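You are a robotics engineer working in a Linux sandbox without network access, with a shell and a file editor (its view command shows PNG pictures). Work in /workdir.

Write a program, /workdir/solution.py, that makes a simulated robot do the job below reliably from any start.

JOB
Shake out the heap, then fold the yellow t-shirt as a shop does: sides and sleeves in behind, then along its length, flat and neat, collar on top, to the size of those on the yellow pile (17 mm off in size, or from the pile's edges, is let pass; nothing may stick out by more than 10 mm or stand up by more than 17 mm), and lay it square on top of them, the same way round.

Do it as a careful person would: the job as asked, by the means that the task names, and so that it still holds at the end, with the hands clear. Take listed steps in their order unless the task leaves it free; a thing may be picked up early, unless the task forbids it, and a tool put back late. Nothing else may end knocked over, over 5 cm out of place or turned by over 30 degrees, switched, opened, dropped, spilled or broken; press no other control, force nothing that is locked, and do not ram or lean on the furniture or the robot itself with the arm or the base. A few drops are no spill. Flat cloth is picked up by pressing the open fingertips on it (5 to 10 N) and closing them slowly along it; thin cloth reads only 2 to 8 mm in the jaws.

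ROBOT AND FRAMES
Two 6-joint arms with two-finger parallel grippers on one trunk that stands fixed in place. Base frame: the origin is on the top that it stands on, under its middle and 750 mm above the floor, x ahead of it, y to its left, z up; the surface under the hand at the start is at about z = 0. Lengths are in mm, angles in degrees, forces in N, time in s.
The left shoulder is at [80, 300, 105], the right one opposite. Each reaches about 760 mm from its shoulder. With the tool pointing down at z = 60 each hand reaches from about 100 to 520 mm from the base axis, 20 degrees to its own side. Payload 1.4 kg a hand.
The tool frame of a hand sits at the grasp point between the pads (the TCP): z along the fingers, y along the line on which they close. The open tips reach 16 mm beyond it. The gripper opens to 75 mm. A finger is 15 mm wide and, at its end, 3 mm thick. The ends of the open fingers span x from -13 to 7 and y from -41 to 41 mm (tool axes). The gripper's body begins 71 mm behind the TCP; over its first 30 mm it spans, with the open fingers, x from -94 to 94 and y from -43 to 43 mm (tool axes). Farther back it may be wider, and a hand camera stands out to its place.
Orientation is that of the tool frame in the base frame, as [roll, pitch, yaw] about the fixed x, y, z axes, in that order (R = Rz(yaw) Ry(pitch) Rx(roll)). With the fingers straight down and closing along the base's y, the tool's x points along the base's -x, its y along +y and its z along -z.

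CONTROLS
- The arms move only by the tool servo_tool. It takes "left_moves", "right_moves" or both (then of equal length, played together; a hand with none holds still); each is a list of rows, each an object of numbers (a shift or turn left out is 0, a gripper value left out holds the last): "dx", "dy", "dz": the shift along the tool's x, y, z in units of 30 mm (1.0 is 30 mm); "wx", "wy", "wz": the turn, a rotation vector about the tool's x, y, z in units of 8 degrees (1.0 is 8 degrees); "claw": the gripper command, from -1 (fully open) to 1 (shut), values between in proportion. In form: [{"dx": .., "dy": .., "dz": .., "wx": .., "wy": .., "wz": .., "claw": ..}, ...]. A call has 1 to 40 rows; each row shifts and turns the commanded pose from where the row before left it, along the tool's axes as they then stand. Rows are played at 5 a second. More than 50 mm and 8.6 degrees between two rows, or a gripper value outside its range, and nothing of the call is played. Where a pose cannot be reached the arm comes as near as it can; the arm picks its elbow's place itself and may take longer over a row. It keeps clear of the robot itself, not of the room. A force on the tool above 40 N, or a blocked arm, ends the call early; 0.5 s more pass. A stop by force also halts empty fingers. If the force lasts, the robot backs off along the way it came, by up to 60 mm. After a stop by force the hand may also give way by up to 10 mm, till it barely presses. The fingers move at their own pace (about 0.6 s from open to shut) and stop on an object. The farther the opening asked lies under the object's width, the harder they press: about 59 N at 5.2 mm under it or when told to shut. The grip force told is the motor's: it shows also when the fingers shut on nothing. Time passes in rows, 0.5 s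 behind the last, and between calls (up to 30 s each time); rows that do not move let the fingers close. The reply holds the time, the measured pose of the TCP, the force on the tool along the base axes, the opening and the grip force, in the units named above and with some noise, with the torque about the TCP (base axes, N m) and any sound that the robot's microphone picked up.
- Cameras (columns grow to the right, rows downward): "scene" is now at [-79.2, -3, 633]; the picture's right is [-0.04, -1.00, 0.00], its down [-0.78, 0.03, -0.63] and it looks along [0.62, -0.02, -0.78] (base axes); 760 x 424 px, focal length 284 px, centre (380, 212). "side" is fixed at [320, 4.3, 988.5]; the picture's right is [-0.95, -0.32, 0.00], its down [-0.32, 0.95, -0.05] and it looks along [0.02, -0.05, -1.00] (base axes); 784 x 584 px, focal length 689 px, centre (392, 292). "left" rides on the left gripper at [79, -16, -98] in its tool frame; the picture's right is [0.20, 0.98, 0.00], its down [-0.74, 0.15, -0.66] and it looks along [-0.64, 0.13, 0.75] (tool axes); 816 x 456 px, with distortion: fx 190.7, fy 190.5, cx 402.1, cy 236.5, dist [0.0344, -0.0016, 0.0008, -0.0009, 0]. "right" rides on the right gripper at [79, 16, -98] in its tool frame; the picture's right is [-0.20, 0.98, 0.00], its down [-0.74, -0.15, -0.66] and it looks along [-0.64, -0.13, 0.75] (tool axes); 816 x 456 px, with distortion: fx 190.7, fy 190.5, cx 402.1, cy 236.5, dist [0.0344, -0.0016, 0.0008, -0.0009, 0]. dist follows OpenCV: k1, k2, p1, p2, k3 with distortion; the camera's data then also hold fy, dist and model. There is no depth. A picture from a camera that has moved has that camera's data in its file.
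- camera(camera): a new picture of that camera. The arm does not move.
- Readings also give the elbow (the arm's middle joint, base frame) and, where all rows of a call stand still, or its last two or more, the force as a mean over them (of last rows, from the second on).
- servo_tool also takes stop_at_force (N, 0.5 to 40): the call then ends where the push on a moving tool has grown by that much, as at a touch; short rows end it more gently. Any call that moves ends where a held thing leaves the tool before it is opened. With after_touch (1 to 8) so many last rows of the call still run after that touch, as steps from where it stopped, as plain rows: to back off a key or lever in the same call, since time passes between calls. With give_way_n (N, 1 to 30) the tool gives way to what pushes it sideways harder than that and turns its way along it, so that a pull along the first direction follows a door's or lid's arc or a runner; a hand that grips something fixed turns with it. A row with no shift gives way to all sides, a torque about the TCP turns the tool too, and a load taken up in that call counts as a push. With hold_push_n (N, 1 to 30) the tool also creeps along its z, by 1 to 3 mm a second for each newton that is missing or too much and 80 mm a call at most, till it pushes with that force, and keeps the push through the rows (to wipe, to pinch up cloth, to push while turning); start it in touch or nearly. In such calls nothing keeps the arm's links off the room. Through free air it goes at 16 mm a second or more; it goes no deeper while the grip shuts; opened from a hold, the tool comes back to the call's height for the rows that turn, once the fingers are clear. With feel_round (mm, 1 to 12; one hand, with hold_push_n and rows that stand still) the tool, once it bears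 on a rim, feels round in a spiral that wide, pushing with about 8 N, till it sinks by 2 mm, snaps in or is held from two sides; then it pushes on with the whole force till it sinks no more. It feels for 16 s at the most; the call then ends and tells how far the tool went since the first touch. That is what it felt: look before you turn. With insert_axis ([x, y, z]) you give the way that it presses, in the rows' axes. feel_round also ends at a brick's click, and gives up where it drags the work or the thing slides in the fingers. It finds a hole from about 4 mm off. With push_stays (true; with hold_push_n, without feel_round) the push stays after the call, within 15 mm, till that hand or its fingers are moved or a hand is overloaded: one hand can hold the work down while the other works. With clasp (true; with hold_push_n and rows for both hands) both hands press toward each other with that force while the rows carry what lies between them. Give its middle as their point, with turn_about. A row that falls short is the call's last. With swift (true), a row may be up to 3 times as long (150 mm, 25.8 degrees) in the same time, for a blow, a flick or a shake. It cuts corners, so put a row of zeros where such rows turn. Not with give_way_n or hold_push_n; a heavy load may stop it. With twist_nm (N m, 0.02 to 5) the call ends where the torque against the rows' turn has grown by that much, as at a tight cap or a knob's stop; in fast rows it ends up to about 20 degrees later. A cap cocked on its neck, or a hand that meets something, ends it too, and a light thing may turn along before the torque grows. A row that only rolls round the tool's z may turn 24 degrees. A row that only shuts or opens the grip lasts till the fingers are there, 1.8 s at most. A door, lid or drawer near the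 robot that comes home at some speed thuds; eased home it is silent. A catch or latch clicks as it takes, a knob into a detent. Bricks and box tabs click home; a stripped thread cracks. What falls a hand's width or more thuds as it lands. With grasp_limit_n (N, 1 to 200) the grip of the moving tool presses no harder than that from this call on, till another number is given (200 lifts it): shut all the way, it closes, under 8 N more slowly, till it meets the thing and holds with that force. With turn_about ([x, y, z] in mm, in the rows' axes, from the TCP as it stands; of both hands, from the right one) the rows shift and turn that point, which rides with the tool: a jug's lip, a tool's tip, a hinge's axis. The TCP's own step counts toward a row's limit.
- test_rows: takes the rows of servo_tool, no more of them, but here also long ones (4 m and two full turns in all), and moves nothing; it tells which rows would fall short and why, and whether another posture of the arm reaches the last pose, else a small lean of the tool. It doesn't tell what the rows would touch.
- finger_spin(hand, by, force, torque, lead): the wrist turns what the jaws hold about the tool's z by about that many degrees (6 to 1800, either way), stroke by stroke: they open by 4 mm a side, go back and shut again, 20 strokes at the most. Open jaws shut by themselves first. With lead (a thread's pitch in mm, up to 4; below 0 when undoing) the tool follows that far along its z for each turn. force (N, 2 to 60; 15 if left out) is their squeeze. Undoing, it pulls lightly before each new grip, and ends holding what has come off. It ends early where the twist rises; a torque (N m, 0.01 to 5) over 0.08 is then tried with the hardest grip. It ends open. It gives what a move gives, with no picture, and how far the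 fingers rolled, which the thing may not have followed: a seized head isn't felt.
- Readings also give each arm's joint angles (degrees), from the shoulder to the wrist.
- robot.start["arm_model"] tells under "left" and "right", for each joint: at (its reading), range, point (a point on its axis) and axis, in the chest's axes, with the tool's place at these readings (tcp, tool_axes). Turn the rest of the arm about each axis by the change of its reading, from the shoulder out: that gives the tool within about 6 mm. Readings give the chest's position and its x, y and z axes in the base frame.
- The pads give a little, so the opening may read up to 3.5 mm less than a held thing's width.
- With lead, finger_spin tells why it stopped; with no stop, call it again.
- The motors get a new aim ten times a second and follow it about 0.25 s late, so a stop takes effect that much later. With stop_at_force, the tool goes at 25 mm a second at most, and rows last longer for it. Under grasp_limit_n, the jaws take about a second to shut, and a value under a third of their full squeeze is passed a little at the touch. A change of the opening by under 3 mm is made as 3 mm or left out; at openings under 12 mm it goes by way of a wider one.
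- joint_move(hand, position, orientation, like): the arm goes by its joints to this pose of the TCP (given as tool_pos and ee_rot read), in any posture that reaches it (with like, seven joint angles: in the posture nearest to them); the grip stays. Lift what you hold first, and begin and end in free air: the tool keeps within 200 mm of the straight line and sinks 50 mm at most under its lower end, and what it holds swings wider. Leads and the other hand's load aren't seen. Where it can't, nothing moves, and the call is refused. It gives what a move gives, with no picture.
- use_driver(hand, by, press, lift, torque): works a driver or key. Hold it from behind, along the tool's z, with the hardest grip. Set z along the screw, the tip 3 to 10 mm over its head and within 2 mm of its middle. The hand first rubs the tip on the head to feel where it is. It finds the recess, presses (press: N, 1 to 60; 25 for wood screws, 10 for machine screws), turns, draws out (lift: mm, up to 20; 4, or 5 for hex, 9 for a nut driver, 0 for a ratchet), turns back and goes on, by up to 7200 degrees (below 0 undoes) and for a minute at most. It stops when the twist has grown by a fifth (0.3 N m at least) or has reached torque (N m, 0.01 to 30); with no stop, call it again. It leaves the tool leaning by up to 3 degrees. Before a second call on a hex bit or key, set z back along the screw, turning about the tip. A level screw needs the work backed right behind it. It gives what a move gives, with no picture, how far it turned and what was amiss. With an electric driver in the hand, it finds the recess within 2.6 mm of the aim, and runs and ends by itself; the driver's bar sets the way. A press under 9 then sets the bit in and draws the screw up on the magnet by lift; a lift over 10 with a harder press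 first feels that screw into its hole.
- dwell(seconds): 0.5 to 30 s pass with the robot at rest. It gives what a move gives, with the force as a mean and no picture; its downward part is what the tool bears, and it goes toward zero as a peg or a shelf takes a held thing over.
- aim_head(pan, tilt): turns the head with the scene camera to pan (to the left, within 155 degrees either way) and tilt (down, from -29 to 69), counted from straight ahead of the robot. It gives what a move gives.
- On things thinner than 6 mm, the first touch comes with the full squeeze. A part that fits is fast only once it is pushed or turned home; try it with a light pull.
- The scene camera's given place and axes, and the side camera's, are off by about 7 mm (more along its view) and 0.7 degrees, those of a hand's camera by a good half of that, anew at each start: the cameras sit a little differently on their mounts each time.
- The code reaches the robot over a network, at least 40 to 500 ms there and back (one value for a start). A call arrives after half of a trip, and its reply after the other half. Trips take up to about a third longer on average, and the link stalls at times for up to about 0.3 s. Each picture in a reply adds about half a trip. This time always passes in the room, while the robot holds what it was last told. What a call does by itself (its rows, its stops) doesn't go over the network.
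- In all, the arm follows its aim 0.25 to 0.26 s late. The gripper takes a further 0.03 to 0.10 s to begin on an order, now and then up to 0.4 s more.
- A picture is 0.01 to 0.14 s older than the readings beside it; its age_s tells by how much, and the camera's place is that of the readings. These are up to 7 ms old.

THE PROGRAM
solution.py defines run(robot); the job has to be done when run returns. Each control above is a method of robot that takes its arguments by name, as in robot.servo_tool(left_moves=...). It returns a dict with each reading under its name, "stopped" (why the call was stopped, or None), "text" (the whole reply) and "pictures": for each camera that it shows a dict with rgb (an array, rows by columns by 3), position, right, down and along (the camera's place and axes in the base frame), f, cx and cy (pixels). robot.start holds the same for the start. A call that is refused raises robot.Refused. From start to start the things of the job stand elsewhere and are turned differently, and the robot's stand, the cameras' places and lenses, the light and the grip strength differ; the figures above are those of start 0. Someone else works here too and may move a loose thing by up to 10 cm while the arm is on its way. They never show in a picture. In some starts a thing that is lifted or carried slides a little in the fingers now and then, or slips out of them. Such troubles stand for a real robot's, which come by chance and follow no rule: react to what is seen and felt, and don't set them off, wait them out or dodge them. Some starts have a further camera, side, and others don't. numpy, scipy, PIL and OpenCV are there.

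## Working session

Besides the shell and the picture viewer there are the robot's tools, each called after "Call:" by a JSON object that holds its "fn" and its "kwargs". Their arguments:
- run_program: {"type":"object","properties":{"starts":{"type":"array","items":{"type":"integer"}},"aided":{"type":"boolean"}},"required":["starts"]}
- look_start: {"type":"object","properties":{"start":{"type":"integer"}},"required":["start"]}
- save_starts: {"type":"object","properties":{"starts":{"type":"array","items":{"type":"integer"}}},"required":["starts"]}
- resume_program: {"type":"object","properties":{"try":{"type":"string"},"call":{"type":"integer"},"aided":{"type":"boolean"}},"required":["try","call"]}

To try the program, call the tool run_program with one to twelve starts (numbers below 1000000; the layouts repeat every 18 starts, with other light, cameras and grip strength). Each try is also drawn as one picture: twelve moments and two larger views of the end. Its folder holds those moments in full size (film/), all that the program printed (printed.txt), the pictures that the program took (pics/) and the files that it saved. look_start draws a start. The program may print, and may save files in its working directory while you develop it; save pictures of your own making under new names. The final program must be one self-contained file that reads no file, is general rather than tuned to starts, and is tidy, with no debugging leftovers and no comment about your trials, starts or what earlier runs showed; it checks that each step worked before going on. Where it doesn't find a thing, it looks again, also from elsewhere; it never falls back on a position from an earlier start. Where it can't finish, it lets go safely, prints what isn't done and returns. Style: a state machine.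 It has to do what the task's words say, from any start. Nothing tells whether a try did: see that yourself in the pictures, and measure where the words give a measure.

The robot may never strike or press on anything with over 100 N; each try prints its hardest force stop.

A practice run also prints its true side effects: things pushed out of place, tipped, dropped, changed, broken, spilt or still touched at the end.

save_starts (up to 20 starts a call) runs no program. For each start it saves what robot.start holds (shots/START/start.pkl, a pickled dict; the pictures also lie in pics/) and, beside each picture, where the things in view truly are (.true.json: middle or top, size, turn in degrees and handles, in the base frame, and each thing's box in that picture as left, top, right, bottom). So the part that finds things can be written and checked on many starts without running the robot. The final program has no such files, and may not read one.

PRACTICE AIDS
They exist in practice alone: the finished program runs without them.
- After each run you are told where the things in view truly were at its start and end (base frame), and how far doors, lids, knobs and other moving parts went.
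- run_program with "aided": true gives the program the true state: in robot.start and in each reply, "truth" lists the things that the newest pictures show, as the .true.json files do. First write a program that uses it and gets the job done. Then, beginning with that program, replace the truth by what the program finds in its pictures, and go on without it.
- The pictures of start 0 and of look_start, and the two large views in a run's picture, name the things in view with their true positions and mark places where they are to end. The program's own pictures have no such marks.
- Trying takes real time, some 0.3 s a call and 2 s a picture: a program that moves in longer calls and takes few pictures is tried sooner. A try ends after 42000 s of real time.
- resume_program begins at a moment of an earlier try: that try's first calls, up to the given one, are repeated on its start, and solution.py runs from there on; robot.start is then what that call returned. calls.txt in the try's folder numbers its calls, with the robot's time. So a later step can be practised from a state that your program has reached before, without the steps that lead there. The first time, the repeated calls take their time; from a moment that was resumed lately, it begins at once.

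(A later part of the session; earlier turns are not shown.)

```bash
cd /workdir && wc -l src/*.py && cat src/a_arm.py src/b_motion.py
```

```text
  136 src/a_arm.py
  247 src/b_motion.py
  238 src/c_vision.py
  278 src/d_skills.py
  359 src/e_job.py
 1258 total
"""Shakes out a heaped t-shirt, folds it as a shop does and lays it on the pile of folded ones."""
import cv2
import numpy as np
from scipy import ndimage, optimize
from scipy.spatial.transform import Rotation

# ------------------------------------------------------------------ geometry

UP = np.array([0.0, 0.0, 1.0])


def unit(v):
    v = np.asarray(v, float)
    return v / np.maximum(np.linalg.norm(v, axis=-1, keepdims=True), 1e-9)


def direction(degrees):
    return np.array([np.cos(np.radians(degrees)), np.sin(np.radians(degrees))])


def bearing(v):
    return float(np.degrees(np.arctan2(v[1], v[0])))


def wrap(degrees):
    return (degrees + 180.0) % 360.0 - 180.0


def at(xy, z):
    return np.array([xy[0], xy[1], z], float)


def turn2(degrees):
    c, s = direction(degrees)
    return np.array([[c, -s], [s, c]])


def rotation(vectors):
    """Rotation matrices for an array of rotation vectors in degrees."""
    vectors = np.asarray(vectors, float)
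    return Rotation.from_rotvec(vectors.reshape(-1, 3), degrees=True).as_matrix().reshape(vectors.shape + (3,))


def rotation_vector(matrices):
    return Rotation.from_matrix(matrices).as_rotvec(degrees=True)


def attitude(heading, lean=0.0, toward=None):
    """A hand's attitude: the swing of its fingertips from straight down (x, y), and its heading.

    The fingers close across the heading, and the hand's camera rides behind it."""
    return np.append(lean * direction(heading if toward is None else toward), heading)


def tool_frame(swing, heading):
    nil = np.zeros_like(swing[..., 0])
    lean = rotation(np.stack([swing[..., 1], -swing[..., 0], nil], -1))
    return lean @ (rotation(np.asarray(heading)[..., None] * UP) * [-1, 1, -1])


def attitude_of(frame):
    z = frame[:, 2]
    swing = unit(z[:2]) * np.degrees(np.arccos(np.clip(-z[2], -1, 1)))
    return np.append(swing, bearing(-tool_frame(swing, 0.0).T[0] @ frame[:, :2] * [-1, -1]))


# ------------------------------------------------------------------ the arms

HANDS = ("left", "right")
SIDE = {"left": 1.0, "right": -1.0}
OTHER = {"left": "right", "right": "left"}
UPPER_ARM, FOREARM, FOREARM_BEND, WRIST, HAND, HAND_OFFSET = 264.0, 252.2, 13.8, 74.0, 166.3, 44.0
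JOINT_RANGE = np.array([[-148, 148], [-88, 118], [2, 175], [-88, 88], [-88, 88], [-118, 118]], float)
TIP = 16.0
# Balls (x, y, z, radius) that cover the gripper and its camera, in the left tool's frame.
HAND_BALLS = np.array([[-4, 0, 8, 10], [-8, 53, -36, 11], [-12, -52, -28, 14], [-82, 46, -57, 11],
                       [-85, -51, -60, 12], [-45, 0, -140, 30], [90, -20, -103, 10], [29, -10, -120, 8]], float)
# Radii of the balls on the wrist, its motor, the forearm's end, the forearm, the elbow and the upper arm.
ARM_RADII = np.array([41, 41, 56, 30, 46, 62, 43, 43], float)
BALL_RADII = np.concatenate([HAND_BALLS[:, 3], ARM_RADII])


def shoulder(hand):
    return np.array([60.0, 300.0 * SIDE[hand], 105.0])


def solve_arm(hand, pos, rot):
    """For arrays of tool poses: the room left to the joint limits, and the balls that cover the arm."""
    x, z = rot[..., 0], rot[..., 2]
    base = shoulder(hand)
    wrist = pos - HAND * z - HAND_OFFSET * x
    w = wrist - base
    out = unit(w * [1, 1, 0])
    across = np.stack([-out[..., 1], out[..., 0], out[..., 2]], -1)
    pitch = np.arctan2((z * out).sum(-1), z[..., 2])
    pitch = np.where(pitch < -np.pi / 2, pitch + 2 * np.pi, pitch)
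    sin, cos = np.sin(pitch)[..., None], np.cos(pitch)[..., None]
    r = (w * out).sum(-1) - 20.0 - WRIST * sin[..., 0]
    h = w[..., 2] - WRIST * cos[..., 0]
    span = np.hypot(r, h)
    bend = np.arccos(np.clip((span ** 2 - UPPER_ARM ** 2 - FOREARM ** 2) / (2 * UPPER_ARM * FOREARM), -1, 1))
    lift = np.arctan2(r, h) - np.arctan2(FOREARM * np.sin(bend), UPPER_ARM + FOREARM * np.cos(bend))
    unrolled = cos * out - sin * UP
    roll = np.arctan2((np.cross(unrolled, x) * z).sum(-1), (unrolled * x).sum(-1))
    joints = np.degrees(np.stack([np.arctan2(out[..., 1], out[..., 0]), lift, bend, pitch - lift - bend,
                                  np.arcsin(np.clip((z * across).sum(-1), -1, 1)), roll], -1))
    joints += [0, 0, FOREARM_BEND, -FOREARM_BEND, 0, 0]
    slack = np.minimum(joints - JOINT_RANGE[:, 0], JOINT_RANGE[:, 1] - joints).min(-1)
    slack = np.minimum(slack, (UPPER_ARM + FOREARM - span) / 2)
    root = base + 20.0 * out
    elbow = root + UPPER_ARM * (np.sin(lift)[..., None] * out + np.cos(lift)[..., None] * UP)
    knuckle = wrist - WRIST * (sin * out + cos * UP)
    local = HAND_BALLS[:, :3] * [1, SIDE[hand], 1]
    on_hand = pos[..., None, :] + local @ np.swapaxes(rot, -1, -2)
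    on_arm = np.stack([wrist, wrist - 62 * unrolled, knuckle, (2 * knuckle + elbow) / 3, (knuckle + 2 * elbow) / 3,
                       elbow, (2 * elbow + root) / 3, (elbow + 2 * root) / 3], -2)
    return slack, np.concatenate([on_hand, on_arm], -2)


def body_gap(hand, balls):
    """Distance of an arm from the head's post, the arms' bases and plates, and its own upper arm."""
    n = len(HAND_BALLS)
    x, y, z = balls[..., 0], balls[..., 1], balls[..., 2]
    post = np.minimum(np.hypot(x + 0.3 * z, y) - 34, np.sqrt(x * x + y * y + np.maximum(z - 71, 0) ** 2) - 48)
    ahead, above = (x - 60) ** 2, np.maximum(z - 95, 0) ** 2
    plates = np.sqrt(ahead + np.maximum(abs(abs(y) - 300) - 87, 0) ** 2 + z * z) - 68
    other = np.sqrt(ahead + (y + 300 * SIDE[hand]) ** 2 + above) - 73
    own = np.sqrt(ahead + (y - 300 * SIDE[hand]) ** 2 + above) - 73
    gap = (np.minimum(post, other) - BALL_RADII).min(-1)
    gap = np.minimum(gap, (np.minimum(own, plates) - BALL_RADII)[..., :n + 3].min(-1))
    return np.minimum(gap, ball_gap(balls[..., :n, :], balls[..., -3:, :], BALL_RADII[:n], BALL_RADII[-3:]))


def ball_gap(a, b, radii_a=BALL_RADII, radii_b=BALL_RADII):
    square = (a * a).sum(-1)[..., :, None] + (b * b).sum(-1)[..., None, :] - 2 * a @ np.swapaxes(b, -1, -2)
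    return (np.sqrt(np.maximum(square, 0)) - radii_a[:, None] - radii_b).min((-1, -2))


# ------------------------------------------------------------------ moving

OPEN_GAP = 75.0
EXTRA_LEAN = np.arange(-30.0, 116.0, 5.0)
EXTRA_TWIST = np.arange(-48.0, 49.0, 8.0)
SLACK_WANTED, GAP_WANTED = 7.0, 18.0
DETOURS = ((130.0, 20.0), (200.0, 60.0), (60.0, 110.0))


class Trouble(Exception):
    """A step did not work; the state machine looks afresh."""


class Goal:
    """Where a hand is to be at the end of a leg. What is None stays; a firm attitude is not to be bent."""

    def __init__(self, pos=None, att=None, gap=None, firm=False, by=(0.0, 0.0, 0.0)):
        self.pos, self.att, self.gap, self.firm, self.by = pos, att, gap, firm, by

    def pose_from(self, pos, att):
        return (pos if self.pos is None else self.pos) + self.by, att if self.att is None else self.att


class Leg:
    """A straight piece of a move, for one or both hands, at so many mm a row. A free leg may take a detour."""

    def __init__(self, goals, pace=46.0, rows=1, free=False):
        self.goals, self.pace, self.rows, self.free = goals, pace, rows, free


def radial(hand, pos):
    return unit(np.asarray(pos)[..., :2] - shoulder(hand)[:2])


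def rows_needed(track, pace):
    """For each step of a track, the share of a row that its shift or its turn takes."""
    frames = tool_frame(track[:, 3:5], track[:, 5])
    turns = np.linalg.norm(rotation_vector(np.swapaxes(frames[:-1], 1, 2) @ frames[1:]), axis=1)
    return np.maximum(np.linalg.norm(np.diff(track[:, :3], axis=0), axis=1) / pace, turns / 8.3)


class Arms:
    """Plans and plays moves in the base frame, and keeps track of the commanded poses."""

    def __init__(self, robot):
        self.robot = robot
        self.reading = robot.start
        self.pos, self.att = {}, {}
        self.gap = {hand: OPEN_GAP if self.opening(hand) > 20 else 0.0 for hand in HANDS}
        self.walls = []
        for hand in HANDS:
            self.adopt_reading(hand)

    def tcp(self, hand):
        return np.array(self.reading[hand + "_tool_pos"], float)

    def frame(self, hand):
        return Rotation.from_euler("xyz", self.reading[hand + "_ee_rot"], degrees=True).as_matrix()

    def opening(self, hand):
        return self.reading[hand + "_finger_gap"]

    def balls(self, hand):
        return solve_arm(hand, self.tcp(hand), self.frame(hand))[1]

    def adopt_reading(self, hand):
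        self.pos[hand], self.att[hand] = self.tcp(hand), attitude_of(self.frame(hand))

    def strain(self, hand, pos, frame, other=None):
        """How far poses fall short of the wanted room to the joint limits, the robot and the room; 0 is fine."""
        slack, balls = solve_arm(hand, pos, frame)
        gap = body_gap(hand, balls)
        if other is not None:
            gap = np.minimum(gap, ball_gap(balls, other))
        gap = np.minimum(gap, (balls[..., 3:, 2] - BALL_RADII[3:]).min(-1))
        for normal, offset in self.walls:
            gap = np.minimum(gap, (offset - balls[..., :2] @ normal - BALL_RADII).min(-1))
        return np.maximum(np.maximum((SLACK_WANTED - slack) / SLACK_WANTED, (GAP_WANTED - gap) / GAP_WANTED), 0)

    def leaned_clear(self, hand, pos, att, way):
        """The attitude with the least lean added in a direction that leaves the arm clear."""
        leans = np.arange(0, 120, 2.5)
        swings = att[:2] + leans[:, None] * way
        strain = self.strain(hand, pos, tool_frame(swings, np.full(len(leans), att[2])))
        return np.append(swings[np.argmin(strain + 2e-3 * leans)], att[2])

    def goal(self, hand, pos, heading=None, lean=0.0, gap=None, aside=0.0):
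        """A goal at which the hand leans along its heading, by default away from its shoulder, as far as it must."""
        heading = bearing(radial(hand, pos)) if heading is None else heading
        att = attitude(heading, lean) + at(aside * direction(heading + 90), 0.0)
        return Goal(pos, self.leaned_clear(hand, pos, att, direction(heading)), gap)

    def stance(self, wishes, play=45.0):
        """For hands that are to pinch at (place, heading): the nearest clear attitudes with level fingertips."""
        turns, leans = (a.ravel() for a in np.meshgrid(np.linspace(-play, play, 19), np.arange(-10.0, 51.0, 5.0)))
        options = []
        for hand, (xy, heading) in wishes.items():
            atts = np.array([attitude(heading + turn, lean) for turn, lean in zip(turns, leans)])
            frames = tool_frame(atts[:, :2], atts[:, 2])
            strain = np.max([self.strain(hand, at(xy, z), frames) for z in (TIP, 55.0)], 0)
            cost = 12 * strain + 12 * strain ** 2 + (turns / 30) ** 2 + (leans / 30) ** 2
            best = np.argsort(cost)[:70]
            options.append((atts[best], cost[best], solve_arm(hand, at(xy, TIP), frames[best])[1]))
        if len(options) == 1:
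            return dict(zip(wishes, options[0][0]))
        (atts, cost, balls), (other_atts, other_cost, other_balls) = options
        crowding = np.maximum(1.4 - ball_gap(balls[:, None], other_balls) / GAP_WANTED, 0)
        total = cost[:, None] + other_cost + 12 * crowding + 12 * crowding ** 2
        first, second = np.unravel_index(total.argmin(), total.shape)
        return dict(zip(wishes, (atts[first], other_atts[second])))

    def sample(self, legs, start):
        """Cuts legs into short steps: for each hand the positions, the attitudes wished and their firmness."""
        hands = [hand for hand in HANDS if any(hand in leg.goals for leg in legs)]
        track = {hand: [np.concatenate([*start[hand], [1.0]])] for hand in hands}
        ends = []
        for leg in legs:
            last, new = {hand: track[hand][-1] for hand in hands}, {}
            for hand in hands:
                goal = leg.goals.get(hand, Goal(firm=last[hand][6] > 0))
                new[hand] = np.concatenate([*goal.pose_from(last[hand][:3], last[hand][3:6]), [float(goal.firm)]])
                if not goal.firm:
                    new[hand][3:6] = self.leaned_clear(hand, new[hand][:3], new[hand][3:6], radial(hand, new[hand]))
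                was, now = (bearing(radial(hand, row[:3])) for row in (last[hand], new[hand]))
                new[hand][5] = last[hand][5] + wrap(now - was) + wrap(new[hand][5] - now) - wrap(last[hand][5] - was)
            steps = int(max(max(np.linalg.norm(new[hand][:3] - last[hand][:3]) / 14,
                                np.linalg.norm(new[hand][3:6] - last[hand][3:6]) / 7) for hand in hands)) + 1
            for hand in hands:
                rows = np.linspace(last[hand], new[hand], steps + 1)[1:]
                rows[:-1, 6] = min(last[hand][6], new[hand][6]) if len(ends) else 0.0
                track[hand].extend(rows)
            ends.append(len(track[hands[0]]) - 1)
        return {hand: np.array(rows) for hand, rows in track.items()}, ends

    def ease(self, hand, track, other):
        """Leans and twists the hand along a track, as little as will keep the arm clear."""
        pos, att = track[:, :3], track[:, 3:6]
        if self.strain(hand, pos, tool_frame(att[:, :2], att[:, 2]), other)[1:].max() == 0:
            return att
        out = radial(hand, pos)
        swing = att[:, None, None, :2] + EXTRA_LEAN[:, None, None] * out[:, None, None, :]
        frames = tool_frame(swing, att[:, None, None, 2] + EXTRA_TWIST).astype(np.float32)
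        strain = self.strain(hand, pos[:, None, None, :], frames, None if other is None else other[:, None, None])
        bent = (EXTRA_LEAN[:, None] / 40) ** 2 + (EXTRA_TWIST / 25) ** 2
        cost = 40 * strain + 60 * strain ** 2 + bent * (1 + 3000 * track[:, 6, None, None])
        total, moves = cost[0] + 1e6 * bent, []
        shifts = [(i, j) for i in (0, -1, 1) for j in (0, -1, 1)]
        for step_cost in cost[1:]:
            padded = np.pad(total, 1, constant_values=1e12)
            options = np.stack([padded[1 + i:1 + i + bent.shape[0], 1 + j:1 + j + bent.shape[1]]
                                + 0.3 * (abs(i) + abs(j)) for i, j in shifts])
            moves.append(options.argmin(0))
            total = options.min(0) + step_cost
        cells = [np.array(np.unravel_index(total.argmin(), total.shape))]
        for move in moves[::-1]:
            cells.append(cells[-1] + shifts[move[tuple(cells[-1])]])
        cells = np.array(cells[::-1])
        extra = np.stack([EXTRA_LEAN[cells[:, 0]], EXTRA_TWIST[cells[:, 1]]], -1)
        loose = np.flatnonzero(track[:-1, 6] == 0)
        extra[loose] = (extra[loose - 1] + 2 * extra[loose] + extra[loose + 1]) / 4
        return att + np.column_stack([extra[:, :1] * out, extra[:, 1]])

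    def plan(self, legs, start=None):
        """Returns the tracks of the hands that move, the steps at which the legs end, and the worst strain."""
        start = start or {hand: (self.pos[hand], self.att[hand]) for hand in HANDS}
        tracks, ends = self.sample(legs, start)

        def arm_along(hand):
            if hand not in tracks:
                pos, att = start[hand]
                return np.repeat(solve_arm(hand, pos, tool_frame(att[:2], att[2]))[1][None], ends[-1] + 1, 0)
            track = tracks[hand]
            return solve_arm(hand, track[:, :3], tool_frame(track[:, 3:5], track[:, 5]))[1]

        for order, hand in enumerate(tracks):
            other = None if order == 0 and len(tracks) == 2 else arm_along(OTHER[hand])
            tracks[hand][:, 3:6] = self.ease(hand, tracks[hand], other)
        worst = 0.0
        for hand, track in tracks.items():
            strain = self.strain(hand, track[:, :3], tool_frame(track[:, 3:5], track[:, 5]), arm_along(OTHER[hand]))
            worst = max(worst, float(np.where(strain > strain[0], strain, np.minimum(strain, 0.9))[1:].max()))
        return tracks, ends, worst

    def with_detours(self, legs, ahead, above):
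        """The legs with a waypoint put into each free one, ahead of and above its end that is nearer the arm's base."""
        places, result = {hand: (self.pos[hand], self.att[hand]) for hand in HANDS}, []
        for leg in legs:
            ends = {hand: goal.pose_from(*places[hand]) for hand, goal in leg.goals.items()}
            if leg.free:
                nearer = {hand: min(places[hand], end, key=lambda pose: np.linalg.norm(pose[0] - shoulder(hand)))
                          for hand, end in ends.items()}
                result.append(Leg({hand: Goal(pos + [ahead, 0, above], att) for hand, (pos, att) in nearer.items()}))
            result.append(leg)
            places.update(ends)
        return result

    def move(self, legs, **options):
        tracks, ends, strain = self.plan(legs)
        direct = legs
        for detour in DETOURS if any(leg.free for leg in legs) else ():
            if strain > 0.6:
                longer = self.with_detours(direct, *detour)
                plan = self.plan(longer)
                if plan[2] < strain:
                    legs, (tracks, ends, strain) = longer, plan
        if strain > 1.3:
            raise Trouble("no clear way for the arm")
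        rows = {hand: [] for hand in tracks}
        first = 0
        for leg, last in zip(legs, ends):
            effort = np.max([rows_needed(track[first:last + 1], leg.pace) for track in tracks.values()], 0)
            clock = np.concatenate([[0], np.cumsum(effort + 1e-6)])
            count = max(leg.rows, int(np.ceil(clock[-1] - 1e-3)))
            for hand, track in tracks.items():
                goal = leg.goals.get(hand, Goal())
                gaps = np.linspace(self.gap[hand], self.gap[hand] if goal.gap is None else goal.gap, count + 1)[1:]
                for moment, gap in zip(np.linspace(0, clock[-1], count + 1)[1:], gaps):
                    pose = np.array([np.interp(moment, clock, track[first:last + 1, k]) for k in range(6)])
                    rows[hand].append(self.row_to(hand, pose[:3], pose[3:], gap))
            first = last
        self.play(rows, **options)

    def row_to(self, hand, pos, att, gap):
        frame = tool_frame(self.att[hand][:2], self.att[hand][2])
        shift = frame.T @ (pos - self.pos[hand]) / 30.0
        turn = rotation_vector(frame.T @ tool_frame(att[:2], att[2])) / 8.0
        self.pos[hand], self.att[hand], self.gap[hand] = pos, att, gap
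        values = [*shift, *turn, 1.0 - 2.0 * gap / OPEN_GAP]
        return {key: float(value) for key, value in zip(("dx", "dy", "dz", "wx", "wy", "wz", "claw"), values)}

    def play(self, rows, **options):
        count = len(next(iter(rows.values())))
        for first in range(0, count, 40):
            moves = {hand + "_moves": part[first:first + 40] for hand, part in rows.items()}
            self.reading = self.robot.servo_tool(**moves, **options)
            if self.reading["stopped"]:
                break
        pressing = {hand: self.pos[hand][2] < self.tcp(hand)[2] and self.pos[hand][2] < 70 for hand in rows}
        astray = [hand for hand in rows
                  if np.linalg.norm(self.tcp(hand) - self.pos[hand]) > (45 if pressing[hand] else 28)]
        if self.reading["stopped"] or astray:
            for hand in rows:
                self.adopt_reading(hand)
                self.gap[hand] = self.opening(hand) if self.opening(hand) > 18 else 0.0
            raise Trouble("a move ended short of its goal")
```

```bash
cd /workdir && cat src/c_vision.py
```

```text
# ------------------------------------------------------------------ seeing

PILE_TOP, RIM_TOP, TRAY_MARGIN = 46.0, 22.0, 25.0


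class Frame:
    """A place on the table with a heading: u runs along the heading, v to its left."""

    def __init__(self, origin, heading=0.0):
        self.origin, self.heading = np.array(origin[:2], float), float(heading)

    def place(self, uv):
        return self.origin + np.asarray(uv, float) @ turn2(self.heading).T

    def local(self, xy):
        return (np.asarray(xy, float)[..., :2] - self.origin) @ turn2(self.heading)

    def point(self, u, v, z):
        return at(self.place([u, v]), z)

    def moved(self, u, v, turn=0.0):
        return Frame(self.place([u, v]), self.heading + turn)

    def box(self, half_length, half_width):
        return self.place(np.array([[1, 1], [1, -1], [-1, -1], [-1, 1]]) * [half_length, half_width])


def raster(first, second, step):
    return np.stack(np.meshgrid(np.arange(*first, step), np.arange(*second, step), indexing="ij"), -1)


def raised(xy, z):
    return np.concatenate([xy, np.broadcast_to(z, xy.shape[:-1])[..., None]], -1)


def pieces(mask, least=1):
    """The connected pieces of a mask, the largest first."""
    labels, _ = ndimage.label(mask)
    sizes = np.bincount(labels.ravel())[1:]
    return [labels == k + 1 for k in np.argsort(-sizes)[:8] if sizes[k] >= least]


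class View:
    """A picture, sorted by colour into yellow cloth (with its print), wood and dark things."""

    def __init__(self, picture):
        self.picture = picture
        self.position = np.array(picture["position"], float)
        self.axes = np.array([picture["right"], picture["down"], picture["along"]], float)
        rgb = cv2.GaussianBlur(picture["rgb"][..., :3].astype(np.float32), (0, 0), 0.7) + 6
        warmth, redness = np.log(rgb[..., 0] / rgb[..., 2]), np.log(rgb[..., 0] / rgb[..., 1])
        self.light = rgb.mean(-1)
        vivid = warmth[warmth > 0.85]
        level = np.clip(np.median(vivid) - 0.33, 0.6, 0.9) if vivid.size > 300 else 0.72
        yellow = ndimage.binary_opening((warmth > level) & (redness < 0.6 * warmth), np.ones((2, 2)))
        self.wood = (warmth > level - 0.55) & (warmth < level - 0.1) & (redness < 0.3 * warmth + 0.04)
        if yellow.any():
            sheen = (warmth > level - 0.24) & (redness > np.median(redness[yellow]) - 0.09) & (redness < 0.6 * warmth)
            yellow = ndimage.binary_dilation(yellow, iterations=4, mask=sheen)
        self.dark = (warmth < level - 0.45) & (self.light < 0.8 * np.median(self.light[self.wood | yellow]))
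        self.ink = ((warmth < level - 1.15) | (redness > np.maximum(0.6, 0.75 * warmth))) & (self.light > 20)
        holes, _ = ndimage.label(ndimage.binary_fill_holes(yellow) & ~yellow)
        self.print = np.isin(holes, np.setdiff1d(holes[self.ink], 0))
        self.cloth = yellow | self.print

    def pixels(self, points):
        p = self.picture
        x, y, z = np.moveaxis((points - self.position) @ self.axes.T, -1, 0)
        x, y = x / np.maximum(z, 1e-3), y / np.maximum(z, 1e-3)
        k1, k2, p1, p2, k3 = p["dist"] if p.get("dist") is not None else np.zeros(5)
        r2 = np.minimum(x * x + y * y, 9.0)
        scale = 1 + r2 * (k1 + r2 * (k2 + r2 * k3))
        u = p["cx"] + p["f"] * (x * scale + 2 * p1 * x * y + p2 * (r2 + 2 * x * x))
        v = p["cy"] + (p.get("fy") or p["f"]) * (y * scale + p1 * (r2 + 2 * y * y) + 2 * p2 * x * y)
        return np.where((z > 1)[..., None], np.clip(np.stack([u, v], -1) - 0.5, -9e3, 9e3), -9e3).astype(np.float32)

    def sample(self, image, points):
        pixels = self.pixels(points).reshape(len(points), -1, 2)
        return cv2.remap(image.astype(np.float32), pixels, None, cv2.INTER_LINEAR).reshape(points.shape[:-1])

    def shows(self, mask, points):
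        return self.sample(mask, points) > 0.5

    def covers(self, points):
        return self.shows(np.ones_like(self.light), points)

    def ignore(self, points):
        """Takes no cloth from the part of the picture that these points span."""
        if ((points - self.position) @ self.axes[2]).min() > 20:
            spanned = np.zeros(self.light.shape, np.uint8)
            cv2.fillConvexPoly(spanned, cv2.convexHull(np.round(self.pixels(points)).astype(np.int32)), 1)
            self.cloth, self.print = self.cloth & (spanned == 0), self.print & (spanned == 0)


class Shape:
    """A silhouette as a mask on a raster, with ways to measure its outline."""

    def __init__(self, mask, grid, marked=None):
        self.mask, self.grid = mask, grid
        self.step = grid[1, 0, 0] - grid[0, 0, 0]
        self.points = grid[mask]
        self.area = len(self.points) * self.step ** 2
        self.marks = grid[mask & marked] if marked is not None else grid[:0, 0]
        self.print_area = len(self.marks) * self.step ** 2

    def extent(self, axis):
        return self.points[:, axis].min(), self.points[:, axis].max()

    def tip(self, way, depth=4.0):
        """The point that lies farthest in a direction."""
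        along = self.points @ unit(way)
        outer = self.points[along > along.max() - depth]
        middle = outer[np.argmin(np.linalg.norm(outer - np.median(outer, 0), axis=1))]
        return middle + (along.max() - middle @ unit(way)) * unit(way)

    def core(self):
        """The middle of the part that lies deepest inside."""
        depth = ndimage.distance_transform_edt(np.pad(self.mask, 1))[1:-1, 1:-1]
        return self.grid[pieces(depth > 0.6 * depth.max())[0]].mean(0)

    def inward(self, point, reach=45.0):
        """The direction from a point of the outline into the cloth near it."""
        return unit(self.points[np.linalg.norm(self.points - point, axis=1) < reach].mean(0) - point)

    def border(self, axis, sign, low, high):
        """The outermost points along an axis, for the stretch of the other axis from low to high."""
        mask, grid = (self.mask, self.grid) if axis == 1 else (self.mask.T, self.grid.swapaxes(0, 1))
        mask, grid = (mask[:, ::-1], grid[:, ::-1]) if sign > 0 else (mask, grid)
        lines = np.flatnonzero(mask.any(1) & (grid[:, 0, 1 - axis] >= low) & (grid[:, 0, 1 - axis] <= high))
        if len(lines) < 3:
            raise Trouble("an edge is not where it was expected")
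        return grid[lines, mask[lines].argmax(1)] + sign * self.step / 2 * np.eye(2)[axis]

    def edge(self, axis, sign, low, high):
        """A straight edge: its place at the middle of the stretch, and its slope."""
        points = self.border(axis, sign, low, high)
        along, across = points[:, 1 - axis] - (low + high) / 2, points[:, axis]
        half = len(points) // 2
        slope = np.median((across[-half:] - across[:half]) / (along[-half:] - along[:half]))
        return float(np.median(across - slope * along)), float(slope)


class Drape(Shape):
    """The silhouette of cloth that hangs from a height, as v and z."""

    def __init__(self, mask, grid, marked, top):
        super().__init__(mask, grid, marked)
        self.top = top

    def depths(self, places):
        return np.array([self.top - self.points[abs(self.points[:, 0] - v) < 8, 1].min(initial=self.top) for v in places])


def lying(view, frame, u_range, v_range, heights=(4.0,), step=2.0):
    """The largest piece of cloth in a part of a frame; of a thick thing, what shows at all the heights."""
    grid = raster(u_range, v_range, step)
    mask = np.all([view.shows(view.cloth, raised(frame.place(grid), z)) for z in heights], 0)
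    found = pieces(mask, 3000 / step ** 2)
    if not found:
        raise Trouble("no cloth is seen on the table")
    return Shape(found[0], grid, view.shows(view.print, raised(frame.place(grid), max(heights))))


def hanging(view, frame, v_range, top):
    """The cloth that hangs in the upright plane u = 0 of a frame, as v and height."""
    grid = raster(v_range, (-40.0, top), 3.0)
    points = raised(frame.place(grid[..., :1] * [0, 1]), grid[..., 1])
    found = [piece for piece in pieces(view.shows(view.cloth, points), 400) if grid[piece][:, 1].max() > top - 90]
    if not found:
        raise Trouble("no cloth hangs from the hand")
    return Drape(found[0], grid, view.shows(view.print, points), top)


def table_edges(views):
    """The four edges of the table top, each as its outward normal and its distance from the origin."""
    grid = raster((-900.0, 900.0), (-900.0, 900.0), 6.0)
    radius, floor = np.linalg.norm(grid, axis=-1), raised(grid, 0.0)
    seen = np.any([view.covers(floor) for view in views], 0) & (radius < 900)
    wood = ndimage.binary_opening(np.any([view.shows(view.wood, floor) for view in views], 0) & seen, np.ones((5, 5)))
    top = np.any([piece & (radius[piece].min() < 480) for piece in pieces(wood, 300)] + [radius < 20], 0)
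    rim = top & ~ndimage.binary_erosion(top) & ndimage.binary_erosion(seen, iterations=3)
    if rim.sum() < 100:
        raise Trouble("the table top is not seen")

    def edge_along(heading):
        inner, outer = np.percentile(grid[top][::5] @ direction(heading), [93, 100])
        counts, bins = np.histogram(grid[rim] @ direction(heading), np.arange(inner, outer + 16, 4))
        counts = np.convolve(counts, [1, 1, 1], "same")
        return counts.max(), bins[counts.argmax()] + 5 if counts.max() > 25 else outer

    heading = max(np.arange(-60.0, 30.0), key=lambda angle: sum(edge_along(angle + 90 * k)[0] ** 2 for k in range(4)))
    return [(direction(heading + 90 * k), float(edge_along(heading + 90 * k)[1])) for k in range(4)]


class Folded:
    """A folded shirt: its frame (at its middle, heading from the collar to the fold), length and width."""

    def __init__(self, view, frame, heights):
        for _ in range(3):
            shape = lying(view, frame, (-170, 170), (-150, 150), heights, 1.5)
            (near, far), (right, left) = shape.extent(0), shape.extent(1)
            middle = (left + right) / 2
            sides = [shape.edge(1, sign, 0.7 * near + 0.3 * far, 0.1 * near + 0.9 * far) for sign in (1, -1)]
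            fold = shape.edge(0, 1, middle - 0.33 * (left - right), middle + 0.33 * (left - right))
            self.length, self.width = fold[0] - near, sides[0][0] - sides[1][0]
            turn = np.degrees(np.arctan((sides[0][1] + sides[1][1]) / 2))
            frame = frame.moved((fold[0] + near) / 2, (sides[0][0] + sides[1][0]) / 2, turn)
        self.frame, self.shape = frame, shape


class Spread:
    """A shirt that lies with its hem toward the robot: its frame (at the hem's middle), length and half width."""

    def __init__(self, view, frame, height=4.0):
        for _ in range(3):
            shape = lying(view, frame, (-70, 520), (-290, 290), (height,))
            hem = shape.edge(0, -1, -55, 55)[0]
            (left, left_slope), (right, right_slope) = (shape.edge(1, sign, hem + 40, hem + 220) for sign in (1, -1))
            self.length, self.half = shape.extent(0)[1] - hem, (left - right) / 2
            turn = np.degrees(np.arctan((left_slope + right_slope) / 2))
            frame = frame.moved(hem + 130, (left + right) / 2, turn).moved(-130, 0)
        self.frame, self.shape = frame, lying(view, frame, (-70, 520), (-290, 290), (height,))


def pile_guess(view):
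    """The rough frame of the yellow pile: the piece of cloth with a print on it and a dark tray round it."""
    grid = raster((0.0, 760.0), (-760.0, 760.0), 4.0)
    cloth = view.shows(view.cloth, raised(grid, PILE_TOP - 4)) & view.shows(view.cloth, raised(grid, RIM_TOP))
    dark, marked = view.shows(view.dark, raised(grid, RIM_TOP)), view.shows(view.print, raised(grid, PILE_TOP))
    for piece in pieces(cloth, 25000 / 16):
        away = ndimage.distance_transform_edt(~piece) * 4
        if dark[(away > 6) & (away < 18)].mean() > 0.3 and (piece & marked).sum() > 80:
            middle, _, angle = cv2.minAreaRect(grid[piece].astype(np.float32))
            fold_way = bearing(grid[piece & marked].mean(0) - middle)
            return Frame(middle, fold_way + wrap(4 * (angle - fold_way)) / 4)
    return None
```

```bash
cd /workdir && cat src/d_skills.py
```

```text
# ------------------------------------------------------------------ skills

TOUCH, RIM_LEAN = 21.0, 16.0
CAMERA = np.array([79.0, -16.0, -98.0])


class Spot:
    """A place to pinch, as the head's camera sees it, with the hand's attitude and opening."""

    def __init__(self, xy, att, gap):
        self.xy, self.att, self.gap = np.asarray(xy, float), att, gap


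def facing(frame, hand, twist, forward, inward=0.0):
    """A hand's attitude in a frame: turned toward the other hand, its fingertips swung forward and inward."""
    return np.append(turn2(frame.heading) @ [forward, -SIDE[hand] * inward], frame.heading - SIDE[hand] * twist)


class Skills:
    """Looking, pinching, shaking, laying down and sliding the tray."""

    def __init__(self, robot):
        self.robot, self.arms = robot, Arms(robot)
        self.head = None
        self.work = Frame((0, 0))
        self.edges = []
        self.pile = self.pile_size = self.home = None
        self.offset = {hand: np.zeros(2) for hand in HANDS}

    # Looking

    def picture(self, camera):
        return View(self.robot.camera(camera=camera)["pictures"][camera])

    def look(self, pan, tilt):
        if self.head != (round(pan), tilt):
            self.head = (round(pan), tilt)
            self.arms.reading = self.robot.aim_head(pan=self.head[0], tilt=tilt)
        return self.picture("scene")

    def look_at_shirt(self, tilt=57, aside=0):
        view = self.look(bearing(self.work.place([400, 0])) + aside, tilt)
        corners = self.pile.box(*self.pile_size / 2 + 12)
        view.ignore(np.concatenate([raised(corners, 0.0), raised(corners, PILE_TOP)]))
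        return view

    def look_at_hanging(self, hands):
        middle = np.mean([self.arms.tcp(hand) for hand in hands], 0)
        return hanging(self.look_at_shirt(45), Frame(middle, self.work.heading), (-240.0, 240.0), middle[2])

    def room_on_table(self, xy):
        return min(offset - np.max(np.asarray(xy) @ normal) for normal, offset in self.edges)

    def behind_fingers(self, hand, view, points):
        frame, tcp = self.arms.frame(hand), self.arms.tcp(hand)
        eye, rays = (view.position - tcp) @ frame, (points - view.position) @ frame
        crossing = eye + rays * ((7.0 - eye[0]) / np.minimum(rays[..., 0], -1e-3))[..., None]
        out, back = abs(crossing[..., 1]) - self.arms.opening(hand) / 2, TIP - crossing[..., 2]
        return (back > -7) & (out < 9 + 0.8 * back) & ((out > -7 - 0.1 * back) | (back > 50))

    def match(self, hand, scene, xy, heights):
        """Matches the cloth round a place in the hand's picture to the head's, and keeps the offset between them."""
        view, step, reach = self.picture(hand), 1.5, 22
        wide = raster(*[(-(40 + reach) * step, (40.5 + reach) * step)] * 2, step)
        near, shifts = wide[reach:-reach, reach:-reach], wide[40:-40, 40:-40]
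        weight, seen, expected = np.exp(-(near ** 2).sum(-1) / (2 * 33.0 ** 2)), 1.0, 1.0
        for z in heights:
            points = raised(xy + self.offset[hand] + near, z)
            weight *= view.covers(points) & ~self.behind_fingers(hand, view, points)
            seen = np.minimum(seen, 2 * view.sample(view.cloth, points) - 1)
            expected = np.minimum(expected, 2 * scene.sample(scene.cloth, raised(xy + wide, z)) - 1)
        seen = seen * weight / max(weight.sum(), 1.0)
        score = cv2.matchTemplate(expected.astype(np.float32), seen.astype(np.float32), cv2.TM_CCORR)
        best = np.unravel_index(np.argmax(score - 0.05 * (shifts ** 2).sum(-1) / 20.0 ** 2), score.shape)
        if score[best] < 0.6 or abs(shifts[best]).max() > (reach - 1) * step:
            raise Trouble("the cloth is no longer where it was seen")
        self.offset[hand] = self.offset[hand] - shifts[best]

    # Handling cloth

    def rest(self, hands=HANDS, high=False):
        x, z = (270.0, 400.0) if high else (330.0, 230.0)
        return Leg({hand: self.arms.goal(hand, np.array([x, SIDE[hand] * 320, z]), lean=30) for hand in hands}, free=True)

    def shifted(self, hands, by, gap=None):
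        return {hand: Goal(by=by, gap=gap) for hand in hands}

    def abreast(self, u, half, z, lean):
        return Leg({hand: self.arms.goal(hand, self.work.point(u, SIDE[hand] * half, z), lean=lean) for hand in HANDS})

    def along_hem(self, u, half, z, lean, twist=90.0, **pace):
        """A leg for hands that hold the hem flat between their pads."""
        return Leg({hand: Goal(self.work.point(u, SIDE[hand] * half, z), facing(self.work, hand, twist, lean))
                    for hand in HANDS}, **pace)

    def over(self, spots, z, gap=None, **pace):
        return Leg({hand: Goal(at(spot.xy + self.offset[hand], z), spot.att, spot.gap if gap is None else gap, True)
                    for hand, spot in spots.items()}, **pace)

    def sight(self, spots, scene, hover, heights):
        """Brings the hands over their spots and has their cameras check them."""
        self.arms.move([Leg({hand: Goal(at(spot.xy + self.offset[hand], hover + 45), spot.att, spot.gap)
                             for hand, spot in spots.items()}, free=True), self.over(spots, hover)])
        for hand, spot in spots.items():
            self.match(hand, scene, spot.xy, heights)

    def pinch(self, spots, scene, hover=48.0, heights=(4.0,)):
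        """Presses the open fingertips down, undoes the slide that the soft arm makes in doing so, and shuts them."""
        arms = self.arms
        self.sight(spots, scene, hover, heights)
        give = {hand: np.linalg.norm(spot.xy - shoulder(hand)[:2]) / 20 - 2 for hand, spot in spots.items()}
        arms.move([self.over(spots, hover - 14, pace=22),
                   Leg({hand: Goal(at(spot.xy + self.offset[hand], TOUCH - give[hand]), firm=True)
                        for hand, spot in spots.items()}, pace=8)])
        arms.move([Leg({hand: Goal(by=(arms.pos[hand] - arms.tcp(hand)) * [1, 1, -1] - give[hand] * UP, firm=True)
                        for hand in spots}, pace=8),
                   Leg({hand: Goal(gap=0.0, firm=True) for hand in spots}, rows=2)])
        self.check_grip(spots)

    def take(self, find_spots, **options):
        """Looks, pinches the spots that find_spots gives for the picture, and tries anew if that fails."""
        for tries_left in (2, 1, 0):
            scene = self.look_at_shirt()
            spots = find_spots(scene)
            try:
                self.pinch(spots, scene, **options)
                return spots
            except Trouble:
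                if not tries_left:
                    raise
                self.arms.move(self.release(spots) + [self.rest(spots)])

    def spots(self, frame, wishes, gap, play=45.0):
        """The spots for hands that are to pinch at (u, v, heading) of a frame."""
        places = {hand: frame.place(wish[:2]) for hand, wish in wishes.items()}
        atts = self.arms.stance({hand: (places[hand] + self.offset[hand], frame.heading + wish[2])
                                 for hand, wish in wishes.items()}, play)
        return {hand: Spot(places[hand], atts[hand], gap) for hand in wishes}

    def tip_spot(self, hand, shape, way):
        """The spot at which the fingers straddle the tip of the cloth that points farthest in a direction."""
        tip = shape.tip(way)
        inward = shape.inward(tip)
        straight = bearing(radial(hand, self.work.place(tip))) - self.work.heading
        heading = straight + np.clip(wrap(2 * (bearing(inward) - straight)) / 2, -45, 45)
        return self.spots(self.work, {hand: (*(tip + 14 * inward), heading)}, 42.0)

    def arcs(self, ends, bow):
        """The legs that turn pinched edges over, each on a bow from where it lies to its end, a place and attitude."""
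        def on_bow(hand, angle):
            start, (end, att), share = at(self.arms.pos[hand], TIP), ends[hand], (1 - np.cos(angle)) / 2
            height = bow * np.linalg.norm(end[:2] - start[:2]) / 2
            return Goal(start + (end - start) * share + height * np.sin(angle) * UP,
                        self.arms.att[hand] + (att - self.arms.att[hand]) * share)

        return [Leg({hand: on_bow(hand, angle) for hand in ends}, pace=34) for angle in np.radians([25, 55, 90, 125, 155, 180])]

    def check_grip(self, hands):
        if min(self.arms.opening(hand) for hand in hands) < 0.7:
            raise Trouble("the fingers hold nothing")

    def release(self, hands, gap=30.0, rise=65.0, away=(0.0, 0.0)):
        return [Leg({hand: Goal(gap=gap) for hand in hands}), Leg({hand: Goal(by=at(away, rise)) for hand in hands})]

    def smooth_off(self, heading):
        """The legs that let go of an edge which stands in the jaws, and stroke it over in a direction."""
        way = direction(heading)
        return [Leg(self.shifted(HANDS, at(9 * way, 0.0), 22.0), rows=2), Leg(self.shifted(HANDS, at(22 * way, 14.0)), pace=18),
                Leg(self.shifted(HANDS, 55 * UP))]

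    def shake(self, hands, stroke=100.0, times=2):
        arms = self.arms
        tops = {hand: arms.pos[hand].copy() for hand in hands}
        arms.play({hand: [arms.row_to(hand, tops[hand] - drop * UP, arms.att[hand], 0.0)
                          for drop in (stroke, 0.0) * times] for hand in hands}, swift=True)
        self.check_grip(hands)

    def tauten(self, limit, step=20.0):
        """Parts the hands till the cloth between them pulls; returns half of its span."""
        def half(place):
            return (self.work.local(place("left"))[1] - self.work.local(place("right"))[1]) / 2

        def part(by):
            way = at(direction(self.work.heading + 90), 0.0)
            self.arms.move([Leg({hand: Goal(self.arms.pos[hand] + SIDE[hand] * by * way) for hand in HANDS})])

        while half(self.arms.pos.get) - half(self.arms.tcp) < 7 and half(self.arms.pos.get) < limit:
            part(step)
        strain = half(self.arms.pos.get) - half(self.arms.tcp)
        if strain > 13:
            part(7 - strain)
        self.check_grip(HANDS)
        return half(self.arms.tcp)

    def let_go(self):
        """Lowers what is held to the middle of the table, opens the hands and withdraws them."""
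        arms = self.arms
        aloft = [hand for hand in HANDS if arms.gap[hand] == 0 and arms.opening(hand) > 0.7 and arms.pos[hand][2] > 110]
        idle = [hand for hand in HANDS if hand not in aloft]

        def lowered():
            shift = self.work.place([340, 0]) - np.mean([arms.pos[hand][:2] for hand in aloft], 0)
            return [Leg({hand: arms.goal(hand, at(arms.pos[hand][:2] + shift, 140), lean=20) for hand in aloft})]

        steps = [lambda: self.release(idle)] * bool(idle) + [lambda hand=hand: [self.rest([hand])] for hand in idle]
        steps += [lowered, lambda: self.release(aloft, 45)[:1], lambda: [self.rest(aloft)]] * bool(aloft)
        for legs in steps:
            try:
                arms.move(legs(), grasp_limit_n=200)
            except (Trouble, self.robot.Refused):
                continue

    # The tray

    def find_pile(self):
        """Finds the bare pile: where it was last, or else anywhere on the table."""
        self.arms.move([self.rest(high=True)])
        pans = [] if self.pile is None else [bearing(self.pile.origin + [80, 0])]
        for pan in pans + [-35, 0, 35, -70, 70]:
            view = self.look(pan, 54)
            guess = pile_guess(view)
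            if guess is not None and view.covers(raised(guess.box(150, 125), RIM_TOP)).all():
                found = Folded(view, guess, (PILE_TOP - 6, RIM_TOP))
                self.pile = found.frame
                return view, found
        raise Trouble("the yellow pile is not seen")

    def camera_goal(self, hand, eye, att):
        """The goal that puts a hand's camera at a place."""
        return Goal(eye - tool_frame(att[:2], att[2]) @ (CAMERA * [1, SIDE[hand], 1]), att, OPEN_GAP)

    def inspect(self):
        """Looks at the pile from straight above with the right hand, and along its top with the left."""
        above = self.camera_goal("right", at(self.pile.origin, 300), facing(self.pile, "right", 90, 30, -14))
        self.arms.move([Leg({"right": above})])
        from_above = self.picture("right")
        way = radial("left", self.pile.origin)
        level = self.camera_goal("left", at(self.pile.origin - 260 * way, 86), attitude(bearing(way), 70))
        self.arms.move([self.rest(["right"], high=True), Leg({"left": Goal(level.pos + 90 * UP, level.att, OPEN_GAP)}), Leg({"left": level})])
        from_level = self.picture("left")
        self.arms.move([Leg(self.shifted(["left"], 90 * UP)), self.rest(["left"], high=True)])
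        return from_above, from_level

    def rim_goal(self, pile, z, out=0.0, gap=None):
        place = pile.point(0, -self.pile_size[1] / 2 - TRAY_MARGIN - out, z)
        att = self.arms.goal("right", at(place, max(z, 70)), pile.heading, aside=RIM_LEAN).att
        return {"right": Goal(place, att, gap, z < 70)}

    def slide_tray(self, target):
        """Takes the tray by the middle of its right rim and slides it till the pile is at the target."""
        arms, pile = self.arms, Frame(self.pile.origin + self.offset["right"], self.pile.heading)
        arms.move([Leg(self.rim_goal(pile, 150, 10, 22.0)), Leg(self.rim_goal(pile, 66, 6))])
        view = self.picture("right")
        rim = pile.moved(0, -self.pile_size[1] / 2 - TRAY_MARGIN)
        grid = raster((-90.0, 0.0), (-45.0, 45.0), 1.0)
        tray = pieces(view.shows(view.dark, raised(rim.place(grid), RIM_TOP)), 300)
        across = np.percentile(Shape(tray[0], grid).border(1, -1, -90, 0)[:, 1], 70) if tray else -np.inf
        if across < -40:
            raise Trouble("the tray's rim is not where it was seen")
        pile = pile.moved(0, across + 2)
        target = Frame(target.origin + pile.origin - self.pile.origin, target.heading)
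        for aside in (0.0, -6.0, 6.0):
            arms.move([Leg(self.rim_goal(pile, 50, 6 + aside)), Leg(self.rim_goal(pile, 25, 6 + aside), pace=9)])
            if arms.tcp("right")[2] < 33:
                pile, target = pile.moved(0, -aside), target.moved(0, -aside)
                break
            arms.move([Leg(self.shifted(["right"], 28 * UP))])
        else:
            raise Trouble("the fingers do not get down round the tray's rim")
        arms.move([Leg(self.rim_goal(pile, 25, 0, 0.0), rows=2)], grasp_limit_n=25)
        self.check_grip(["right"])
        self.home = self.home or self.pile
        arms.move([Leg(self.rim_goal(target, 26), pace=18)])
        arms.move([Leg(self.rim_goal(target, 26, 2, 16.0)), Leg(self.rim_goal(target, 60, 10), pace=20),
                   Leg(self.rim_goal(target, 150, 20))], grasp_limit_n=200)
        self.pile = Frame(target.origin - pile.origin + self.pile.origin, target.heading)
```

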